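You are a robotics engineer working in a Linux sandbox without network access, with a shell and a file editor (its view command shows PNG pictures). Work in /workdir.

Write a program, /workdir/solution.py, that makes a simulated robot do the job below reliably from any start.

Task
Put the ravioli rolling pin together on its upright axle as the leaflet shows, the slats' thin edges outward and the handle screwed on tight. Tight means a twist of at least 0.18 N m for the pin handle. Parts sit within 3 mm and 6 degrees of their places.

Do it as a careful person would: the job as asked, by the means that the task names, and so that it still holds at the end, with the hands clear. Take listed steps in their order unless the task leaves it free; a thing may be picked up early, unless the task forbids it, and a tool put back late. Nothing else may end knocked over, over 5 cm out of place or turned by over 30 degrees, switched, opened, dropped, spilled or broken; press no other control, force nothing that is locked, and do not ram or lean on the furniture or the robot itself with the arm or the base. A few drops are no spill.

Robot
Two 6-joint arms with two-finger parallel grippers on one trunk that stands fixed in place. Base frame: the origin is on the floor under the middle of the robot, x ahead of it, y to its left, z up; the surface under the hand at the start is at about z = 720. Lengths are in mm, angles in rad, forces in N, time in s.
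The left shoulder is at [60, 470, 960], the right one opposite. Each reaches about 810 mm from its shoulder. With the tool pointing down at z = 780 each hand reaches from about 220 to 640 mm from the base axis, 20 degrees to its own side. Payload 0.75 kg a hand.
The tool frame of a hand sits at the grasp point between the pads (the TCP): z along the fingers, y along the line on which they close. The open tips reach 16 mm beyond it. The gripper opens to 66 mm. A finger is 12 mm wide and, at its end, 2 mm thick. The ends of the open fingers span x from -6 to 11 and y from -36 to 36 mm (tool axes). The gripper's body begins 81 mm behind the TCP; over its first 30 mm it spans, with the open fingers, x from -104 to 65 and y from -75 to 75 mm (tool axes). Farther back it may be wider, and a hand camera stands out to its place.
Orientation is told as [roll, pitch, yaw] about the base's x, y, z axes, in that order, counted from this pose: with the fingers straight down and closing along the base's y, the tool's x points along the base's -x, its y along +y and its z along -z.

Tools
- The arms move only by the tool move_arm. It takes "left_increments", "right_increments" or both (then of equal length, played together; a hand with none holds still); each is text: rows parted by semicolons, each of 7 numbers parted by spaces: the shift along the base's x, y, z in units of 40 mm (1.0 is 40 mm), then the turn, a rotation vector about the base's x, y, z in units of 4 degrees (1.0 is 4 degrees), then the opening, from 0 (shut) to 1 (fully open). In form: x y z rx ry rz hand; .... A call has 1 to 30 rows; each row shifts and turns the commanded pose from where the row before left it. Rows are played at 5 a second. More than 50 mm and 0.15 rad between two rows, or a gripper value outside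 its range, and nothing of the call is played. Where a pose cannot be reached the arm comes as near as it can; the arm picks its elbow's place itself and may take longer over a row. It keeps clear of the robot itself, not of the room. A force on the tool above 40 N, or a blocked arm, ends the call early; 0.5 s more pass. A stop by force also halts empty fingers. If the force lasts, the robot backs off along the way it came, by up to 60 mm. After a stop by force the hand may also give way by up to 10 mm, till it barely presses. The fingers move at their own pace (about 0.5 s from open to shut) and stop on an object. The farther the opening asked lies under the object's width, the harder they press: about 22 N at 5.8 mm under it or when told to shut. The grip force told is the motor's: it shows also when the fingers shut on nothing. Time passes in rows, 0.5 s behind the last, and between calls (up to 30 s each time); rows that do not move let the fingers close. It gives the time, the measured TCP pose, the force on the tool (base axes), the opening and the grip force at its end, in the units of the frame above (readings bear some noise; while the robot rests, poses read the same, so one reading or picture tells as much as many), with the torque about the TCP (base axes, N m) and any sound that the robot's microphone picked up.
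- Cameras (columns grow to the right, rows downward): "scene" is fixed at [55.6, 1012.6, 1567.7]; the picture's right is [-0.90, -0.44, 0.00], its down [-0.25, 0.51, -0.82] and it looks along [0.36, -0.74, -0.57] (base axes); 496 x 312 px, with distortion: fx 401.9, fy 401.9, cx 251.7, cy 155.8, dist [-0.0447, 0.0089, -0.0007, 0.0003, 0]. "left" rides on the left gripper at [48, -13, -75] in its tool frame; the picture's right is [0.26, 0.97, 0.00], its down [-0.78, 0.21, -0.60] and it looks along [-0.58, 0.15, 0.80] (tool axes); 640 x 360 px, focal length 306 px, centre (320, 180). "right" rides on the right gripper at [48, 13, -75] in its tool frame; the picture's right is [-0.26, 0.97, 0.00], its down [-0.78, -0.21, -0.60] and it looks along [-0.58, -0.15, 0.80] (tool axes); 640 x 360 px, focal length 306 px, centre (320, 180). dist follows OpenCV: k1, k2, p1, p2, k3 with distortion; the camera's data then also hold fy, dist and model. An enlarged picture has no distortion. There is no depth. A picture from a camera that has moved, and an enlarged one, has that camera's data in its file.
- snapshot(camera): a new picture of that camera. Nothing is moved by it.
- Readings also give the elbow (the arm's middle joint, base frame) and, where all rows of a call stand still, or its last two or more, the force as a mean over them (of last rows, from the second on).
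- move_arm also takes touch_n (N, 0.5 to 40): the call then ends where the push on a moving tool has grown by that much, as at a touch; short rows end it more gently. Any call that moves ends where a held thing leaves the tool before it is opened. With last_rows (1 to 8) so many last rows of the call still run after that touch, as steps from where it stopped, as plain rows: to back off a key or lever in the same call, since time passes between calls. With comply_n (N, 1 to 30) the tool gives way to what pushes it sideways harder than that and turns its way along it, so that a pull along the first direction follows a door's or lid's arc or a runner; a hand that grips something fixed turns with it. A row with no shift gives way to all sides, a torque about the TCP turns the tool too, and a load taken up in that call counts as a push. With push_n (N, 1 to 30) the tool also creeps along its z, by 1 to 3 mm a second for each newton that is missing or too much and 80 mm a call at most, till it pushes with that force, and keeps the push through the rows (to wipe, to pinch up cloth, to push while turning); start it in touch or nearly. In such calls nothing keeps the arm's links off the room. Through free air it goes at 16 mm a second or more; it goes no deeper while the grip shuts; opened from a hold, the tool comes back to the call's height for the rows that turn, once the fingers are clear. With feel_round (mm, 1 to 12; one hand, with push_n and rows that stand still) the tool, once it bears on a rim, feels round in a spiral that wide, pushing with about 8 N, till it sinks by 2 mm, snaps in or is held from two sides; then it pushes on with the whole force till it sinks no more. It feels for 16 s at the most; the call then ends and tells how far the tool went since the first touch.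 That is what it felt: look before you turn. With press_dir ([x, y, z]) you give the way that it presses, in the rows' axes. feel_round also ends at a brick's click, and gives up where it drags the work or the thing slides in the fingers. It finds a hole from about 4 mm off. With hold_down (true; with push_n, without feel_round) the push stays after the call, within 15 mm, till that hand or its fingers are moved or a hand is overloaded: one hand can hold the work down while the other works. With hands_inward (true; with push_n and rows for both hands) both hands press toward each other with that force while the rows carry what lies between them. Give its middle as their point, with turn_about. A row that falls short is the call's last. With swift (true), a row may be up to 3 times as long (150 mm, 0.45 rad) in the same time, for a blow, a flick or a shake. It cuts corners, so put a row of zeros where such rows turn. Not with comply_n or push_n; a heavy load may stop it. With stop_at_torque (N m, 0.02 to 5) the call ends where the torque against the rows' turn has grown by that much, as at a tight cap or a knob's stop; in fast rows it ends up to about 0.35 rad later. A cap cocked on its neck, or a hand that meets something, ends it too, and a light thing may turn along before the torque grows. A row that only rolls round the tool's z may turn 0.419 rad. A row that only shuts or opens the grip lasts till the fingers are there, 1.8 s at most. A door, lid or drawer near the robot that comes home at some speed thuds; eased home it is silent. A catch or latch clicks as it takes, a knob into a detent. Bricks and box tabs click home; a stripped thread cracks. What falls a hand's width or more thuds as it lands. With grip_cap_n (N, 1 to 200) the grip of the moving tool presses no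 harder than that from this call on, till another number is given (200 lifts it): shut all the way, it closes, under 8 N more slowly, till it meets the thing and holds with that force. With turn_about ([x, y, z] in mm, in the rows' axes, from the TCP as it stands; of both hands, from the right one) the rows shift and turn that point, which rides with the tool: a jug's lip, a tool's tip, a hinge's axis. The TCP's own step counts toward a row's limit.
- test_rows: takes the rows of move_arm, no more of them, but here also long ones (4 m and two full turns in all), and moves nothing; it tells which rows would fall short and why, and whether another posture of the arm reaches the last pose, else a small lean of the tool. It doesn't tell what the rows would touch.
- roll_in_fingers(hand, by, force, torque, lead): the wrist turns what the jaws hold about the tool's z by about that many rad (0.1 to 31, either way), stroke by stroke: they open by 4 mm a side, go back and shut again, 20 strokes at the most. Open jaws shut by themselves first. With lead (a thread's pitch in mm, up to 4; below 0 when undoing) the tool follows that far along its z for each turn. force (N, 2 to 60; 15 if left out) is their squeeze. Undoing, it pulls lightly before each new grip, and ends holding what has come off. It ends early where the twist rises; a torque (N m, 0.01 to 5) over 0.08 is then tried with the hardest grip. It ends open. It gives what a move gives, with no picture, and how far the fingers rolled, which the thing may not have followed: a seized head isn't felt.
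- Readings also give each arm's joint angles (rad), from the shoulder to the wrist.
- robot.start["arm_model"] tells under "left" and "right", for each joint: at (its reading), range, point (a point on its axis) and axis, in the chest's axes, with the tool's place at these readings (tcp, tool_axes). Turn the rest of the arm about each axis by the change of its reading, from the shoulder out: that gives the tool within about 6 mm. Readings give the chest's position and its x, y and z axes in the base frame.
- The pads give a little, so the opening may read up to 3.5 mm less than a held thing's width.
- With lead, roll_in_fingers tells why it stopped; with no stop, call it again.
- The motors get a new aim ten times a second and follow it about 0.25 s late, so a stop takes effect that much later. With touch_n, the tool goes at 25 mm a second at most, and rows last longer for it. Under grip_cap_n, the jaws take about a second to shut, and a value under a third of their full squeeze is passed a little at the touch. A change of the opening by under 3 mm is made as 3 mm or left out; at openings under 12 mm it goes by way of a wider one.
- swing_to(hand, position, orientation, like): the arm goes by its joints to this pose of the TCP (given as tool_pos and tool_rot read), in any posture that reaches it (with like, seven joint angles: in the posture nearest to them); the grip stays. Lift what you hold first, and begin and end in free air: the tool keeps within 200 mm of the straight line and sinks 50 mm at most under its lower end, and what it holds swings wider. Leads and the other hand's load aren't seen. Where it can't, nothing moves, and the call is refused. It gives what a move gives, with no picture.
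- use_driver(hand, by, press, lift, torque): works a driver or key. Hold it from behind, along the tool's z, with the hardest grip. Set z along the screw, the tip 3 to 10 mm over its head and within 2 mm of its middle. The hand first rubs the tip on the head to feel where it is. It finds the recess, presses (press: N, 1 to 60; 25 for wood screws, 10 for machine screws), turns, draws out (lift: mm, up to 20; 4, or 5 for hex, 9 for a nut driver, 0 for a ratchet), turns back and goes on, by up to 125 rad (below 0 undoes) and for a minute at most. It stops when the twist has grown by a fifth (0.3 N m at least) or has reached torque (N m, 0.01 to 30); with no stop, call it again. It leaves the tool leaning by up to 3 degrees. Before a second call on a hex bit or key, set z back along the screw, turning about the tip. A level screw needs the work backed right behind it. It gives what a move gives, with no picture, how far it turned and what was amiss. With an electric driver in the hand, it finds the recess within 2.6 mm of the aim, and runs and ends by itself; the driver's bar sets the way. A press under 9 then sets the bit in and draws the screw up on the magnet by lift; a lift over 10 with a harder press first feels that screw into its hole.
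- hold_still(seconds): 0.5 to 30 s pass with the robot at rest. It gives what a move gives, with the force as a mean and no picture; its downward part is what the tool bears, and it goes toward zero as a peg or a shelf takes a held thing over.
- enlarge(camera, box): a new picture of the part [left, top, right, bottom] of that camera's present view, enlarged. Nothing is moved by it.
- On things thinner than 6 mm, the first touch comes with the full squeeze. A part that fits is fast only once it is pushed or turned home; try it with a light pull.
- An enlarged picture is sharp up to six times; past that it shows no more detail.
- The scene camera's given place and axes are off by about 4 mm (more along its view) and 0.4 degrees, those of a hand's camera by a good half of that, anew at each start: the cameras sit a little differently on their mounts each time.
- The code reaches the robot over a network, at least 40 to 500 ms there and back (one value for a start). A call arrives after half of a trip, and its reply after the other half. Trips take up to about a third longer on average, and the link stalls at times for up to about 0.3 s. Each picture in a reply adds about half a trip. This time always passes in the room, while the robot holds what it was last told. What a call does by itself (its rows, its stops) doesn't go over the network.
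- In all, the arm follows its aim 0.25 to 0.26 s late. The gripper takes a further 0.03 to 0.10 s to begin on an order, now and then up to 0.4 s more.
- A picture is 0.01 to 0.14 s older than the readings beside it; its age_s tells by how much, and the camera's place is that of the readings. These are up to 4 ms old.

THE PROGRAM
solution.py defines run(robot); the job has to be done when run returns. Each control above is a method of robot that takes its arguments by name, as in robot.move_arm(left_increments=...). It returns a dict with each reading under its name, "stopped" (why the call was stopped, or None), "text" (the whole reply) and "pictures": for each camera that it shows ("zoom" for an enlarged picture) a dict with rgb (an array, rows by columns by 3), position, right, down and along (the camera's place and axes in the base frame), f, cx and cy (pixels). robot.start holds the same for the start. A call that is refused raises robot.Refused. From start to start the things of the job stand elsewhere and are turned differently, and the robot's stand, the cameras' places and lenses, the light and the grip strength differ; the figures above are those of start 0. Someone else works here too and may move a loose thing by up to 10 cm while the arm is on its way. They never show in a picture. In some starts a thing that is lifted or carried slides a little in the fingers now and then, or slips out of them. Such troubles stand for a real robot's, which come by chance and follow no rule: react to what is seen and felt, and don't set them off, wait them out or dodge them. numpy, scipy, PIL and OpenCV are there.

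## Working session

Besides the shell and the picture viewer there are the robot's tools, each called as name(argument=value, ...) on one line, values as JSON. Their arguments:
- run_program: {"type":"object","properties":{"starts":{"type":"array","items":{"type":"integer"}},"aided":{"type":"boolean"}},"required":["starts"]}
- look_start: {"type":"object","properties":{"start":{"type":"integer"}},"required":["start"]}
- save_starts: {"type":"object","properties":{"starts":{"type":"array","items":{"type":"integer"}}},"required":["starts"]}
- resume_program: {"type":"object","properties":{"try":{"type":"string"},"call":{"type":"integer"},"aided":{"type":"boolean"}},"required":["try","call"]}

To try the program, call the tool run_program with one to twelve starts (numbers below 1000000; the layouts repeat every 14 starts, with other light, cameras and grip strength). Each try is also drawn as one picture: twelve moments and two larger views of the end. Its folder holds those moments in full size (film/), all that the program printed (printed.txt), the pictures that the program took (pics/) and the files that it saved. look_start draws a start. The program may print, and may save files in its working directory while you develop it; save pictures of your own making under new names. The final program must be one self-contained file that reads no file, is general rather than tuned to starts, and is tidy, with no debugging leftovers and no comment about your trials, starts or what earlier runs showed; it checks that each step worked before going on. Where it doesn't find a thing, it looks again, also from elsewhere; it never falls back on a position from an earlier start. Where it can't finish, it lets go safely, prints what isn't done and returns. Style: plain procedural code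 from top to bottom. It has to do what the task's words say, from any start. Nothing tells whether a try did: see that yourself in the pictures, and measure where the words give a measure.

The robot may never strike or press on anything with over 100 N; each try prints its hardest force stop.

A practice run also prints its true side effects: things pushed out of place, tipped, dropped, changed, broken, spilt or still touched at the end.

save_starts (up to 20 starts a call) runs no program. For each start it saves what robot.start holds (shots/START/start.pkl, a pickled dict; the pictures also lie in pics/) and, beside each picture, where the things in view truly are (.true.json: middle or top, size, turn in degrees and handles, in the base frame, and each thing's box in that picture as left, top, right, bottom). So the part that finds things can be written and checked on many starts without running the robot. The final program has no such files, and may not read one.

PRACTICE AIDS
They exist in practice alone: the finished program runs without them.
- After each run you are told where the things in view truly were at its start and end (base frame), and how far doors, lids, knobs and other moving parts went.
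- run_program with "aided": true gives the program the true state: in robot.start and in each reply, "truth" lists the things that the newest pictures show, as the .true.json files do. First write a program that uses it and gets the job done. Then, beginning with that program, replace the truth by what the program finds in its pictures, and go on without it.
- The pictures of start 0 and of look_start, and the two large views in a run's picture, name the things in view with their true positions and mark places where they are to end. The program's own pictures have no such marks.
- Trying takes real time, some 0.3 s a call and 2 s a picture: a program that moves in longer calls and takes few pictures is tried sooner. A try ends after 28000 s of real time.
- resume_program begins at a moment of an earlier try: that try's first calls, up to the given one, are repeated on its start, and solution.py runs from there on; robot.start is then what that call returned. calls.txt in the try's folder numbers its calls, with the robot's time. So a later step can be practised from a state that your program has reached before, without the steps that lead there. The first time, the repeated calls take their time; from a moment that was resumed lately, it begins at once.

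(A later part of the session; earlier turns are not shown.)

```bash
cd /workdir && cat dev/p3_edges.py dev/p4_arm.py
```

```text
# ---------------------------------------------------------------- fitting shapes to pictures

DICE = np.random.default_rng(0)


def prepare(picture):
    """A picture with what the fits need: its colours, and how much warmer than grey they are."""
    rgb = cv2.GaussianBlur(picture["rgb"].astype(np.float32) / 255, (0, 0), 0.8)
    level = rgb.mean(axis=2)
    warmth = (rgb[..., 0] - rgb[..., 2]) / (3 * level + 0.12)
    return {"rgb": rgb, "level": level, "warmth": warmth, "f": picture["f"],
            "centre": np.array([picture["cx"], picture["cy"]]) - 0.5, "size": np.array(level.shape[::-1]),
            "read": pose(picture["position"], Rotation.from_matrix(
                np.array([picture["right"], picture["down"], picture["along"]]).T).as_matrix())}


def project(view, points):
    return points[..., :2] / np.maximum(points[..., 2:], 1.0) * view["f"] + view["centre"]


def sample(image, pixels):
    flat = pixels.reshape(len(pixels), -1, 2).astype(np.float32)
    values = cv2.remap(image, flat, None, cv2.INTER_LINEAR, borderMode=cv2.BORDER_REPLICATE)
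    return values.reshape(pixels.shape[:-1] + image.shape[2:])


def hidden(points, shape, frame):
    """Which points (camera axes) lie behind a shape that stands at frame."""
    eye = inverse(frame)[:3, 3]
    facing = np.einsum("ij,ij->i", eye - shape["faces"][:, 0], shape["faces"][:, 3]) > 1e-6
    corners = carry(frame, shape["faces"][facing, :3])
    if len(corners) == 0:
        return np.zeros(len(points), bool)
    nearer = points - 0.3 * unit(points)
    shares = (np.linalg.inv(corners.transpose(0, 2, 1)).reshape(-1, 3) @ nearer.T).reshape(len(corners), 3, -1)
    behind = (shares.min(axis=1) > 0) & (shares.sum(axis=1) > 1)
    return shape["signs"][facing] @ behind > 0.5


def outline(view, shape, frame, blockers=(), count=260):
    """Points on the visible edges of a shape, their directions, and which are on its silhouette.

    On the silhouette the direction is such that edge_normals points away from the shape.
    """
    start, end, first, second = shape["edges"].transpose(1, 0, 2)
    sight = inverse(frame)[:3, 3] - start
    front = np.c_[np.einsum("ij,ij->i", sight, first), np.einsum("ij,ij->i", sight, second)] > 0
    rim = front[:, 0] != front[:, 1]
    used = rim | (front[:, 0] & (np.einsum("ij,ij->i", first, second) < 0.8))
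    start, end, rim, outward = start[used], end[used], rim[used], (first + second)[used]
    lengths = np.r_[0, np.cumsum(np.linalg.norm(np.cross(end - start, unit(sight[used])), axis=1) + 1e-9)]
    places = np.interp((np.arange(6 * count) + 0.5) * lengths[-1] / (6 * count), lengths, np.arange(len(lengths)))
    index = places.astype(int)
    points = start[index] + (places - index)[:, None] * (end - start)[index]
    pixels = project(view, carry(frame, points))
    keep = np.flatnonzero(((pixels > 3) & (pixels < view["size"] - 4)).all(axis=1) & (carry(frame, points)[:, 2] > 15))
    keep = keep[::max(1, len(keep) // count)]
    for other, where in [(shape, frame), *blockers]:
        keep = keep[~hidden(carry(frame, points[keep]), other, where)]
    index = index[keep]
    along = unit(end - start)[index]
    along *= np.sign(np.einsum("ij,ij->i", np.cross(along, sight[used][index]), outward[index]) + 1e-12)[:, None]
    return points[keep], along, rim[index]


def edge_normals(view, frame, points, along):
    pixels = project(view, carry(frame, points))
    tangent = unit(project(view, carry(frame, points + 0.1 * along)) - pixels)
    return pixels, np.c_[-tangent[:, 1], tangent[:, 0]]


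def edge_strength(view, pixels, normals, rim, span):
    """How much the picture looks like a part's edge across these pixels (0 to 1).

    pixels is edges x trials x 2. A silhouette counts more where the inside is the warmer side.
    """
    inner, outer = pixels - span * normals[:, None], pixels + span * normals[:, None]
    levels = sample(view["level"], inner), sample(view["level"], outer)
    contrast = abs(levels[0] - levels[1]) / (levels[0] + levels[1] + 0.1)
    warmer = sample(view["warmth"], inner) - sample(view["warmth"], outer)
    wooden = np.clip((sample(view["warmth"], inner) - view.get("grey", 0)) / 0.06, 0.1, 1)
    return wooden * np.tanh(4 * contrast + np.where(rim[:, None], 8 * np.maximum(warmer, 0), 0))


def search_pose(view, frame, spread, points, along, rim):
    """The nudge within a covariance that lays the edges best on the picture, from coarse to fine."""
    few = slice(None, None, max(1, len(points) // 70))
    pixels, normals = edge_normals(view, frame, points[few], along[few])
    root = np.linalg.cholesky(spread)
    slopes = pixel_slopes(view, frame, points[few]) @ root
    _, sizes, axes = np.linalg.svd(np.einsum("ni,nij->nj", normals, slopes), full_matrices=False)
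    sizes, slopes = sizes / np.sqrt(len(pixels)) + 1e-9, slopes @ axes.T
    span = max(1.5, 0.45 * sizes[:2].mean())
    trials = np.vstack([np.zeros(6), 1.3 * DICE.normal(size=(int(np.clip(150 * np.prod(1 + sizes / span), 200, 5000)), 6))])
    trials *= sizes > 0.3 * span
    while True:
        scores = edge_strength(view, pixels[:, None] + (slopes @ trials.T).transpose(0, 2, 1), normals, rim[few], span)
        order = np.argsort(0.003 * (trials ** 2).sum(axis=1) - scores.mean(axis=0))
        if span <= 1.5:
            return root @ axes.T @ trials[order[0]]
        span = max(1.5, 0.7 * span)
        trials = np.repeat(trials[order[:40]], 25, axis=0)
        trials[np.arange(1000) % 25 > 0] += DICE.normal(size=(960, 6)) * np.minimum(0.5, 0.6 * span / sizes)


def edge_candidates(view, pixels, normals, rim, reach):
    """The four strongest edges across each pixel: their distances along the normal, and strengths."""
    steps = np.arange(-reach - 2, reach + 3)
    line = pixels[:, None] + steps[:, None] * normals[:, None]
    aside = 1.3 * normals[:, None, ::-1] * [1, -1]
    colours = sum(sample(view["rgb"], line + k * aside) for k in (-1, 0, 1))
    slope = np.linalg.norm(colours[:, 2:] - colours[:, :-2], axis=2)
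    left, middle, right = slope[:, :-2], slope[:, 1:-1], slope[:, 2:]
    peak = (middle > left) & (middle >= right)
    strength = peak * edge_strength(view, line[:, 2:-2], normals, rim, 2.0)
    places = steps[2:-2] + peak * 0.5 * (left - right) / np.minimum(left - 2 * middle + right, -1e-9)
    order = np.argsort(-strength, axis=1)[:, :4]
    return np.take_along_axis(places, order, 1), np.take_along_axis(strength, order, 1)


def pixel_slopes(view, frame, points):
    """How the pixels of points move with a nudge of their frame: points x 2 x 6."""
    seen = carry(frame, points)
    lens = np.zeros((len(points), 2, 3))
    lens[:, 0, 0] = lens[:, 1, 1] = 1
    lens[:, :, 2] = -seen[:, :2] / seen[:, 2:]
    lens = (lens * view["f"] / seen[:, 2, None, None]) @ frame[:3, :3]
    return np.concatenate([lens, np.cross(points[:, None], lens)], axis=2)


def fit_shape(view, shape, guess, spread, blockers=()):
    """Fit a shape (at guess in camera axes, with that covariance) to the edges in a picture.

    Gives its pose, what the edges alone tell (information and pull about that pose) and the
    share of its visible edges that were found; None where too little of it is in view.
    """
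    points, along, rim = outline(view, shape, guess, blockers)
    if len(points) < 25:
        return None
    prior = np.linalg.inv(spread)
    frame = nudge(guess, search_pose(view, guess, spread, points, along, rim))
    scale = view["f"] / np.median(carry(guess, points)[:, 2])
    grain = 0.45 + 0.035 * scale
    for width in np.geomspace(2 + 0.3 * scale, 1.6 * grain, 4):
        points, along, rim = outline(view, shape, frame, blockers)
        if len(points) < 25:
            return None
        origin, normals = edge_normals(view, frame, points, along)
        places, strength = edge_candidates(view, origin, normals, rim, int(2.5 * width) + 2)
        for _ in range(4):
            moved = np.einsum("ij,ij->i", project(view, carry(frame, points)) - origin, normals)
            misses = places - moved[:, None]
            support = strength / (1 + (misses / width) ** 2) ** 2
            miss = np.take_along_axis(misses, support.argmax(axis=1)[:, None], 1)[:, 0]
            support = support.max(axis=1)
            rows = np.einsum("ni,nij->nj", normals, pixel_slopes(view, frame, points))
            weights = support / grain ** 2 * min(1, 30 / len(points))
            information, pull = rows.T @ (weights[:, None] * rows), rows.T @ (weights * miss)
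            step = np.linalg.solve(information + prior, pull + prior @ offset(frame, guess))
            frame = nudge(frame, step)
    found = (support > 0.12) & (abs(miss) < 1.5 * width)
    return {"frame": frame, "information": information, "pull": pull - information @ step,
            "share": found.mean(), "count": len(points)}

# ---------------------------------------------------------------- the arms' geometry

HANDS = ("left", "right")
UPPER_ARM, FOREARM, WRIST = np.array([60.0, 0.0, 300.0]), 300.0, 200.0
TABLE = 720.0
OPEN = 66.0
ARMS = {}


def forward(hand, joints):
    """Tool poses, and elbows, for joint angles (... x 6)."""
    q, mirror = np.moveaxis(np.asarray(joints, float), -1, 0), ARMS[hand]["mirror"]
    axes = turn(2, mirror * q[0]) @ turn(1, q[1])
    elbow = ARMS[hand]["shoulder"] + axes @ UPPER_ARM
    axes = axes @ turn(1, q[2])
    wrist = elbow + FOREARM * axes[..., 2]
    axes = axes @ turn(2, mirror * q[3]) @ turn(1, q[4]) @ turn(2, mirror * q[5])
    tools = np.zeros(axes.shape[:-2] + (4, 4))
    tools[..., :3, :3], tools[..., :3, 3], tools[..., 3, 3] = axes, wrist + WRIST * axes[..., 2], 1
    return tools, elbow


def postures(hand, tool):
    """Both sets of joint angles that give a tool pose, whatever the joints' limits; none out of reach."""
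    mirror, upper = ARMS[hand]["mirror"], np.linalg.norm(UPPER_ARM)
    wrist = tool[:3, 3] - WRIST * tool[:3, 2] - ARMS[hand]["shoulder"]
    cosine = (wrist @ wrist - upper ** 2 - FOREARM ** 2) / (2 * upper * FOREARM)
    if abs(cosine) >= 1:
        return []
    bend, crank, waist = np.arccos(cosine), np.arctan2(UPPER_ARM[0], UPPER_ARM[2]), np.arctan2(wrist[1], wrist[0])
    raised = np.arctan2(np.hypot(*wrist[:2]), wrist[2]) - np.arctan2(FOREARM * np.sin(bend), upper + FOREARM * cosine)
    rest = (turn(2, waist) @ turn(1, raised + bend)).T @ tool[:3, :3]
    return [np.array([mirror * waist, raised - crank, bend + crank,
                      mirror * np.arctan2(side * rest[1, 2], side * rest[0, 2]),
                      side * np.arccos(np.clip(rest[2, 2], -1, 1)),
                      mirror * np.arctan2(side * rest[2, 1], -side * rest[2, 0])]) for side in (1, -1)]


def nearest_posture(hand, tool, like):
    """The joint angles for a tool pose that follow on from like; None out of reach."""
    options = [like + (q - like + np.pi) % (2 * np.pi) - np.pi for q in postures(hand, tool)]
    return min(options, key=lambda q: abs(q - like).sum(), default=None)


def joint_room(hand, joints):
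    """How far the joints are from their limits and from a stretched elbow."""
    limits = ARMS[hand]["limits"]
    return np.minimum(np.minimum(joints - limits[:, 0], limits[:, 1] - joints).min(axis=-1), joints[..., 2] - 0.35)


def joint_slopes(hand, joints):
    """The nudge of the tool for each joint's turn: 6 x 6."""
    tool = forward(hand, joints)[0]
    return np.array([offset(tool, other) for other in forward(hand, joints + 1e-5 * np.eye(6))[0]]).T / 1e-5


# ---------------------------------------------------------------- keeping clear of things

# Balls (x, y, z, radius) in the tool's axes; a finger's y counts from its pad.
FINGER_BALLS = np.array([(0, 1, 15.3, 1), (4, 1, 15.3, 1), (7.6, 1, 15.3, 1), (-1, 2.5, 10.5, 1.8), (7.5, 2.5, 10.5, 1.8),
                         (-2.5, 4, 4, 2.7), (8, 4, 4, 2.7), (-5, 6, -4, 4), (8, 6, -4, 4), (-7, 8.5, -14, 5.5), (8.5, 8.5, -14, 5.5),
                         (-10, 11.5, -26, 7), (9, 11.5, -26, 7), (-14, 15, -40, 9.5), (11, 15, -40, 9.5),
                         (-13, 19, -58, 13), (20, 19, -56, 13), (0, 19, -72, 14)])
BODY_BALLS = np.array([(x, y, -96, 17) for x in (-12, 12) for y in (-60, -36, -12, 12, 36, 60)]
                      + [(-83, y, -108, 26) for y in (-10, 10)] + [(-45, 0, -125, 18), (35, 0, -100, 14)]
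                      + [(53, y, -82, 12) for y in (-14, 14)] + [(0, 0, z, 36) for z in (-130, -165, -200)], float)

# Upright rounded blocks (half x, half y, rounding, bottom, top) in a thing's own axes.
BLOCKS = {
    "disc": [(0, 0, 29, -4, 4)],
    "collar": [(0, 0, 29, -4, 4)],
    "sleeve": [(0, 0, 14, -20, 20)],
    "handle": [(0, 0, 15, -40, 40)],
    "slat": [(7, 5.5, 0, -76, 76)],
    "holder": [(50, 50, 0, 0, 55)],
    "axle": [(0, 0, 50, 0, 8), (0, 0, 29, 0, 96), (6.7, 6.7, 0, 0, 255), (0, 0, 4, 0, 270)],
}


def block_distance(points, block):
    half_x, half_y, rounding, bottom, top = block
    aside = np.hypot(np.maximum(abs(points[..., 0]) - half_x, 0), np.maximum(abs(points[..., 1]) - half_y, 0)) - rounding
    beyond = np.maximum(bottom - points[..., 2], points[..., 2] - top)
    return np.where((aside > 0) & (beyond > 0), np.hypot(aside, beyond), np.maximum(aside, beyond))


def hand_balls(gap):
    fingers = FINGER_BALLS + [0, gap / 2, 0, 0]
    return np.vstack([fingers, fingers * [1, -1, 1, 1], BODY_BALLS])


def arm_balls(hand, joints, balls):
    """Centres (... x n x 3) and radii of the balls that ride on the tool and of the arm's links."""
    tools, elbow = forward(hand, joints)
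    riding = balls[:, :3] @ np.swapaxes(tools[..., :3, :3], -1, -2) + tools[..., None, :3, 3]
    wrist = tools[..., :3, 3] - WRIST * tools[..., :3, 2]
    links = [wrist + share * (elbow - wrist) for share in np.linspace(0.12, 1, 7)]
    return np.concatenate([riding, np.stack(links, axis=-2)], axis=-2), np.r_[balls[:, 3], np.full(7, 38.0)]


def room_distance(points):
    """Distance to the table, the robot's platform and bases, and the leaning leaflet and wall."""
    x, y, z = np.moveaxis(points, -1, 0)
    platform = np.hypot(np.maximum(x - 185, 0), np.maximum(z - 838, 0))
    bases = [block_distance(points - arm["shoulder"], (0, 0, 75, -130, 40)) for arm in ARMS.values()]
    leaflet = np.minimum(np.maximum(0.8 * (715 - x) + 0.6 * (z - TABLE), z - 1000), 900 - x)
    return np.minimum.reduce([z - TABLE, platform, leaflet, *bases])
```

```bash
cd /workdir && cat dev/p5_map.py
```

```text
# ---------------------------------------------------------------- where everything truly is
#
# One Kalman filter holds each arm's errors (joint offsets, a part of them that changes with the
# posture, and the camera's mount) and the pose of each thing. A thing's frame is in the base's
# axes, or in the tool's while a hand holds it.

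THINGS = []
FILTER = {"cov": np.zeros((36, 36))}
OFFSET_DOUBT = np.array([15, 18, 18, 35, 25, 50]) * 1e-3
POSTURE_DOUBT = np.array([5, 5, 5, 5, 5, 7]) * 1e-3
HOLDER_SOCKETS = fourfold([(28, 28)])


def doubts(shift, angle):
    return np.diag(np.r_[np.broadcast_to(shift, 3), np.broadcast_to(angle, 3)] ** 2)


def adjoint(frame):
    """Turns a nudge of a frame into the same motion in the axes that the frame stands in."""
    result = np.kron(np.eye(2), frame[:3, :3])
    result[:3, 3:] = np.cross(frame[:3, 3], frame[:3, :3].T).T
    return result


def read_tool(reply, hand):
    return pose(reply[hand + "_tool_pos"], Rotation.from_euler("xyz", reply[hand + "_tool_rot"]).as_matrix() @ TOOL_DOWN)


def set_up_arms(start):
    THINGS.clear()
    FILTER["cov"] = np.zeros((36, 36))
    for number, hand in enumerate(HANDS):
        model = start["arm_model"][hand]
        joints = np.delete(model["at"], 2)
        ARMS[hand] = {
            "shoulder": np.add(model["point"][1], start["chest position"]), "mirror": np.sign(model["axis"][0][2]),
            "limits": np.delete(model["range"], 2, axis=0), "joints": joints, "command": joints, "went": np.zeros(6),
            "play": np.array([11, 19, 14, 7, 4, 8]) * 1e-3, "gap": start[hand + "_finger_gap"], "opening": OPEN,
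            "errors": np.zeros(18), "at": 18 * number, "grey": 0.0}
        ARMS[hand]["mount"] = inverse(forward(hand, joints)[0]) @ prepare(start["pictures"][hand])["read"]
        span = slice(18 * number, 18 * number + 18)
        FILTER["cov"][span, span] = np.diag(np.r_[OFFSET_DOUBT, POSTURE_DOUBT, [2.5] * 3, [0.004] * 3] ** 2)


def note_joints(hand, joints):
    """Take in new joint readings: the farther a joint went, the less its error is known."""
    arm, cov = ARMS[hand], FILTER["cov"]
    travel = abs(joints - arm["joints"])
    kept, span = np.exp(-travel / 2), np.arange(6, 12) + arm["at"]
    cov[span] *= kept[:, None]
    cov[:, span] *= kept
    cov[span, span] += (1 - kept ** 2) * POSTURE_DOUBT ** 2 + np.minimum(travel, 5e-4) ** 2
    arm["errors"][6:12] *= kept
    arm["joints"] = joints


def joint_errors(hand):
    return ARMS[hand]["errors"][:6] + ARMS[hand]["errors"][6:12]


def true_joints(hand):
    return ARMS[hand]["joints"] + joint_errors(hand)


def tool_pose(hand):
    return forward(hand, true_joints(hand))[0]


def camera_in_tool(hand):
    return nudge(ARMS[hand]["mount"], ARMS[hand]["errors"][12:])


def camera_pose(hand):
    return tool_pose(hand) @ camera_in_tool(hand)


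def thing_pose(thing):
    return tool_pose(thing["hand"]) @ thing["frame"] if thing["hand"] else thing["frame"]


def tool_motion(hand):
    """How the tool moves (base axes) with each entry of the filter; nothing for no hand."""
    motion = np.zeros((6, len(FILTER["cov"])))
    if hand:
        at = ARMS[hand]["at"]
        motion[:, at:at + 12] = np.tile(adjoint(tool_pose(hand)) @ joint_slopes(hand, true_joints(hand)), 2)
    return motion


def camera_motion(hand):
    motion = tool_motion(hand)
    motion[:, ARMS[hand]["at"] + 12:ARMS[hand]["at"] + 18] = adjoint(camera_pose(hand))
    return motion


def thing_motion(thing):
    motion = tool_motion(thing["hand"])
    if "at" in thing:
        motion[:, thing["at"]:thing["at"] + 6] = adjoint(thing_pose(thing))
    return motion


def seen_from(hand, thing):
    """A thing's pose in a hand camera's axes, and how it is nudged by the filter's entries."""
    frame = thing_pose(thing)
    return inverse(camera_pose(hand)) @ frame, adjoint(inverse(frame)) @ (thing_motion(thing) - camera_motion(hand))


def fuse(hand, thing, fit):
    """Correct the filter by a shape that was fitted to a picture of this hand's camera."""
    sight = inverse(fit["frame"])[:3, 3]
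    floor = doubts(0.03 + 3e-4 * np.linalg.norm(sight), 0.004)
    floor[:3, :3] += np.outer(sight, sight) * 0.004 ** 2
    soften = np.linalg.inv(np.eye(6) + fit["information"] @ floor)
    information, pull, cov = soften @ fit["information"], soften @ fit["pull"], FILTER["cov"]
    done = np.zeros(len(cov))
    for _ in range(3):
        frame, slopes = seen_from(hand, thing)
        gain = cov @ slopes.T @ np.linalg.inv(np.eye(6) + information @ slopes @ cov @ slopes.T)
        step = gain @ (information @ (offset(frame, fit["frame"]) + slopes @ done) + pull) - done
        for arm in ARMS.values():
            arm["errors"] += step[arm["at"]:arm["at"] + 18]
        for other in THINGS:
            other["frame"] = nudge(other["frame"], step[other["at"]:other["at"] + 6])
        done += step
    cov = cov - gain @ information @ slopes @ cov
    FILTER["cov"] = (cov + cov.T) / 2


def put(thing, frame, doubt, hand=None, follows=None):
    """Set a thing's pose (base axes) and its holder; follows is the motion that it shares."""
    if "at" not in thing:
        thing["at"] = len(FILTER["cov"])
        FILTER["cov"] = np.pad(FILTER["cov"], (0, 6))
        THINGS.append(thing)
    cov, span = FILTER["cov"], slice(thing["at"], thing["at"] + 6)
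    slopes = np.zeros((6, len(cov)))
    if follows is not None:
        slopes[:, :follows.shape[1]] = adjoint(inverse(frame)) @ (follows - tool_motion(hand)[:, :follows.shape[1]])
    shared, own = slopes @ cov, slopes @ cov @ slopes.T + doubt
    cov[span], cov[:, span] = shared, shared.T
    cov[span, span] = own
    thing.update(hand=hand, frame=inverse(tool_pose(hand)) @ frame if hand else frame, missed=0)


def loosen(thing, doubt):
    FILTER["cov"][thing["at"]:thing["at"] + 6, thing["at"]:thing["at"] + 6] += doubt


def forget(thing):
    THINGS[:] = [other for other in THINGS if other is not thing]


def things_of(kind, state=None):
    return [thing for thing in THINGS if thing["kind"] == kind and state in (None, thing["state"])]


def table_doubt(frame, shift, angle):
    """The covariance of a thing that rests on the table: it may slide and turn about the vertical."""
    back = np.kron(np.eye(2), frame[:3, :3].T)
    return back @ doubts([shift, shift, 0.3], [0.004, 0.004, angle]) @ back.T


# ---------------------------------------------------------------- looking

WANTED = {"axle": 1, "holder": 1, "disc": 4, "collar": 1, "sleeve": 3, "handle": 1, "slat": 4}
DARK = ("collar", "handle")
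LYING = turn(1, np.pi / 2)
# Ways to rest on the table: kind, height, axes, and the turn after which it looks the same.
RESTS = [("axle", 0, np.eye(3), np.pi / 2), ("holder", 0, np.eye(3), np.pi / 2), ("disc", 4, np.eye(3), np.pi / 2),
         ("collar", 4, np.eye(3), 0), ("handle", 14.2, turn(1, np.radians(91)), 2 * np.pi), ("sleeve", 20, np.eye(3), 0),
         ("sleeve", 14, LYING, np.pi), ("handle", 40, np.eye(3), 0), ("slat", 3.6, LYING @ turn(2, np.radians(76)), 2 * np.pi)]


def blockers_for(hand, thing=None):
    """The shapes that may hide a thing from a hand's camera, with their poses in its axes."""
    camera = inverse(camera_pose(hand))
    result = [(FINGERS[side], camera @ nudge(tool_pose(other), [0, side * ARMS[other]["gap"] / 2, 0, 0, 0, 0]))
              for other in HANDS for side in (1, -1)]
    return result + [(SHAPES[other["kind"]], camera @ thing_pose(other)) for other in THINGS if other is not thing]


def silhouette(view, shape, frame, grow=0):
    mask = np.zeros(view["level"].shape, np.uint8)
    corners = carry(frame, shape["faces"][:, :3])
    for triangle in np.round(project(view, corners[corners[..., 2].min(axis=1) > 3]).clip(-2e4, 2e4)).astype(np.int32):
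        cv2.fillConvexPoly(mask, triangle, 1)
    return cv2.dilate(mask, np.ones((2 * grow + 1, 2 * grow + 1), np.uint8)) > 0


def table_points(hand, view, pixels, height=0):
    """Where the rays through pixels meet the level that lies so high over the table."""
    camera = camera_pose(hand)
    rays = np.insert((pixels - view["centre"]) / view["f"], 2, 1, axis=-1) @ camera[:3, :3].T
    return camera[:3, 3] + rays * ((TABLE + height - camera[2, 3]) / np.minimum(rays[..., 2:], -1e-3))


def on_table(points):
    return (points[..., 0] > 195) & (points[..., 0] < 730) & (abs(points[..., 1]) < 640)


def all_pixels(view):
    return np.stack(np.meshgrid(np.arange(view["size"][0]), np.arange(view["size"][1])), axis=-1)


def take_picture(robot, hand, point=None, radius=0):
    """A hand camera's whole view, or enlarged so that a ball round a point fills it."""
    arm = ARMS[hand]
    if point is None:
        view = prepare(robot.snapshot(camera=hand)["pictures"][hand])
        bare = on_table(table_points(hand, view, all_pixels(view))) & (view["level"] > 0.25)
        if bare.mean() > 0.15:
            arm["grey"] = np.percentile(view["warmth"][bare], 40)
            arm["table"] = np.median(view["rgb"][bare & (abs(view["warmth"] - arm["grey"]) < 0.03)], axis=0)
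    else:
        lens = prepare(robot.start["pictures"][hand])
        centre = carry(inverse(camera_pose(hand)), point)
        half = np.clip(lens["f"] * radius / max(centre[2], 1) / lens["size"][1], 1 / 12, 1 / 2) * lens["size"]
        middle = np.clip(project(lens, centre), half, lens["size"] - half)
        box = np.round(np.r_[middle - half, middle + half]).astype(int)
        view = prepare(robot.enlarge(camera=hand, box=box.tolist())["pictures"]["zoom"])
    joints = nearest_posture(hand, view["read"] @ inverse(arm["mount"]), arm["joints"])
    if joints is not None and abs(joints - arm["joints"]).max() < 0.02:
        note_joints(hand, joints)
    view["grey"] = arm["grey"]
    return view


def observe(hand, view, thing):
    """Fit a thing to a view and take that in. True if found, False if missing, None if out of sight."""
    guess, slopes = seen_from(hand, thing)
    spread = slopes @ FILTER["cov"] @ slopes.T + doubts(0.15, 0.004)
    blockers = blockers_for(hand, thing)
    for _ in range(2):
        fit = fit_shape(view, SHAPES[thing["kind"]], guess, spread, blockers)
        if fit is None:
            return None
        miss = offset(guess, fit["frame"])
        if fit["share"] > 0.55 and miss @ np.linalg.solve(spread, miss) < 40:
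            fuse(hand, thing, fit)
            thing["missed"] = 0
            return True
    return False


def observe_fingers(hand, view):
    """Find the open fingers' ends, which tells how the camera sits on the gripper."""
    shape = joined(*[moved(FINGER_ENDS[side], pose([0, side * ARMS[hand]["gap"] / 2, 0])) for side in (1, -1)])
    shape["edges"] = shape["edges"][shape["edges"][:, :2, 2].max(axis=1) > 0]
    fingers = {"hand": hand, "frame": np.eye(4)}
    guess, slopes = seen_from(hand, fingers)
    dark = dict(view, warmth=0.4 * (np.median(view["level"]) * 1.3 - view["level"]), grey=0)
    fit = fit_shape(dark, shape, guess, slopes @ FILTER["cov"] @ slopes.T + doubts(0.1, 0.001))
    if fit and fit["share"] > 0.5:
        fuse(hand, fingers, fit)


def wood_masks(hand, view):
    """Which pixels show light wood, and which dark red wood."""
    red, green, blue = np.moveaxis(view["rgb"] / ARMS[hand]["table"] * ARMS[hand]["table"].mean(), -1, 0)
    wood = ((red - blue) / (red + green + blue + 0.12) > 0.06) & (red > green)
    yellow = green - blue > 0.42 * (red - blue)
    return wood & yellow, wood & ~yellow


def holder_shape():
    return joined(SHAPES["holder"], *[moved(SHAPES["slat"], pose([x, y, 84], turn(2, k * np.pi / 2)))
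                                     for k, (x, y) in enumerate(HOLDER_SOCKETS)])


def seeds(hand, view, colour, blob, shape, height, axes, period):
    """Poses on the table near a blob at which a shape's silhouette matches a colour mask best."""
    camera, found = inverse(camera_pose(hand)), []
    middle = (shape["edges"][:, 0].min(axis=0) + shape["edges"][:, 0].max(axis=0)) / 2
    place = table_points(hand, view, np.argwhere(blob).mean(axis=0)[::-1], height + 0.5 * middle[2])
    for yaw in np.arange(0, period - 1e-6, np.pi / 8) if period else [0.0]:
        frame = pose([place[0], place[1], TABLE + height], turn(2, yaw) @ axes)
        pixel = project(view, carry(camera, frame[:3, 3]))
        centred = dict(view, centre=view["centre"] + view["size"] // 2 - pixel)
        inside = silhouette(centred, shape, camera @ frame)
        band = silhouette(centred, shape, camera @ frame, 3) & ~inside
        if not 0 < inside.sum() < 3 * blob.sum():
            continue
        kernel = (inside / inside.sum() - 0.6 * band / max(band.sum(), 1)).astype(np.float32)
        scores = cv2.filter2D(colour.astype(np.float32), -1, kernel, borderType=cv2.BORDER_CONSTANT)
        scores *= cv2.dilate(blob.astype(np.uint8), np.ones((15, 15), np.uint8))
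        best = np.array(np.unravel_index(scores.argmax(), scores.shape))[::-1]
        found.append((scores.max(), pose(table_points(hand, view, best, height), frame[:3, :3])))
    found.sort(key=lambda entry: -entry[0])
    return [frame for score, frame in found[:4] if score > 0.35 and on_table(frame[:3, 3])]


def discover(hand, view):
    """Add the things that a view shows on the table and that are not known yet."""
    light, dark = wood_masks(hand, view)
    region = on_table(table_points(hand, view, all_pixels(view)))
    for kind, height, axes, period in RESTS:
        colour = light | dark if kind in ("axle", "holder") else dark if kind in DARK else light
        shape = holder_shape() if kind == "holder" and not things_of("slat") else SHAPES[kind]
        while len(things_of(kind)) < WANTED[kind] and (kind != "slat" or things_of("holder")):
            blockers = blockers_for(hand)
            free = ~np.any([silhouette(view, *blocker, 2) for blocker in blockers], axis=0)
            count, labels, stats, _ = cv2.connectedComponentsWithStats(
                cv2.morphologyEx((colour & free & region).astype(np.uint8), cv2.MORPH_CLOSE, np.ones((3, 3), np.uint8)))
            options = []
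            for label in [label for label in range(1, count) if stats[label, cv2.CC_STAT_AREA] > 60]:
                for frame in seeds(hand, view, colour & free, labels == label, shape, height, axes, period):
                    guess, slopes = seen_from(hand, {"hand": None, "frame": frame})
                    spread = table_doubt(frame, 10 if kind in ("axle", "holder") else 4, 0.2 if period else 0.01)
                    fit = fit_shape(view, shape, guess, spread + slopes @ FILTER["cov"] @ slopes.T, blockers)
                    if fit is None or fit["count"] < 0.6 * len(outline(view, shape, fit["frame"])[0]):
                        continue
                    inside = silhouette(view, shape, fit["frame"])
                    cut = inside[[0, -1]].sum() + inside[:, [0, -1]].sum() > 0.6 * np.sqrt(inside.sum())
                    if not cut and fit["share"] > 0.68 and colour[inside & free].sum() > 0.6 * (inside & free).sum():
                        options.append((fit["share"], frame, fit))
            if not options:
                break
            _, frame, fit = max(options, key=lambda option: option[0])
            seen = camera_pose(hand) @ fit["frame"]
            spin = seen[:3, :3] @ axes.T
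            frame = pose([*seen[:2, 3], TABLE + height], turn(2, np.arctan2(spin[1, 0] - spin[0, 1], spin[0, 0] + spin[1, 1])) @ axes)
            thing = {"kind": kind, "state": "fixed" if kind in ("axle", "holder") else "loose"}
            put(thing, frame, table_doubt(frame, 60, 0.3 if period else 0.01))
            fuse(hand, thing, fit)
            if shape is not SHAPES[kind]:
                for x, y in HOLDER_SOCKETS:
                    put({"kind": "slat", "state": "stored", "facing": False}, thing["frame"] @ pose([x, y, 84]),
                        doubts([0.8, 0.8, 0.4], [0.012, 0.012, 0.05]), follows=thing_motion(thing))


def observe_all(hand, view):
    """Check every known thing against a view, the nearest to its middle first."""
    camera = inverse(camera_pose(hand))
    for thing in sorted(THINGS, key=lambda thing: -unit(carry(camera, thing_pose(thing)[:3, 3]))[2]):
        if thing.get("facing", True) and observe(hand, view, thing) is False:
            thing["missed"] += 1
```

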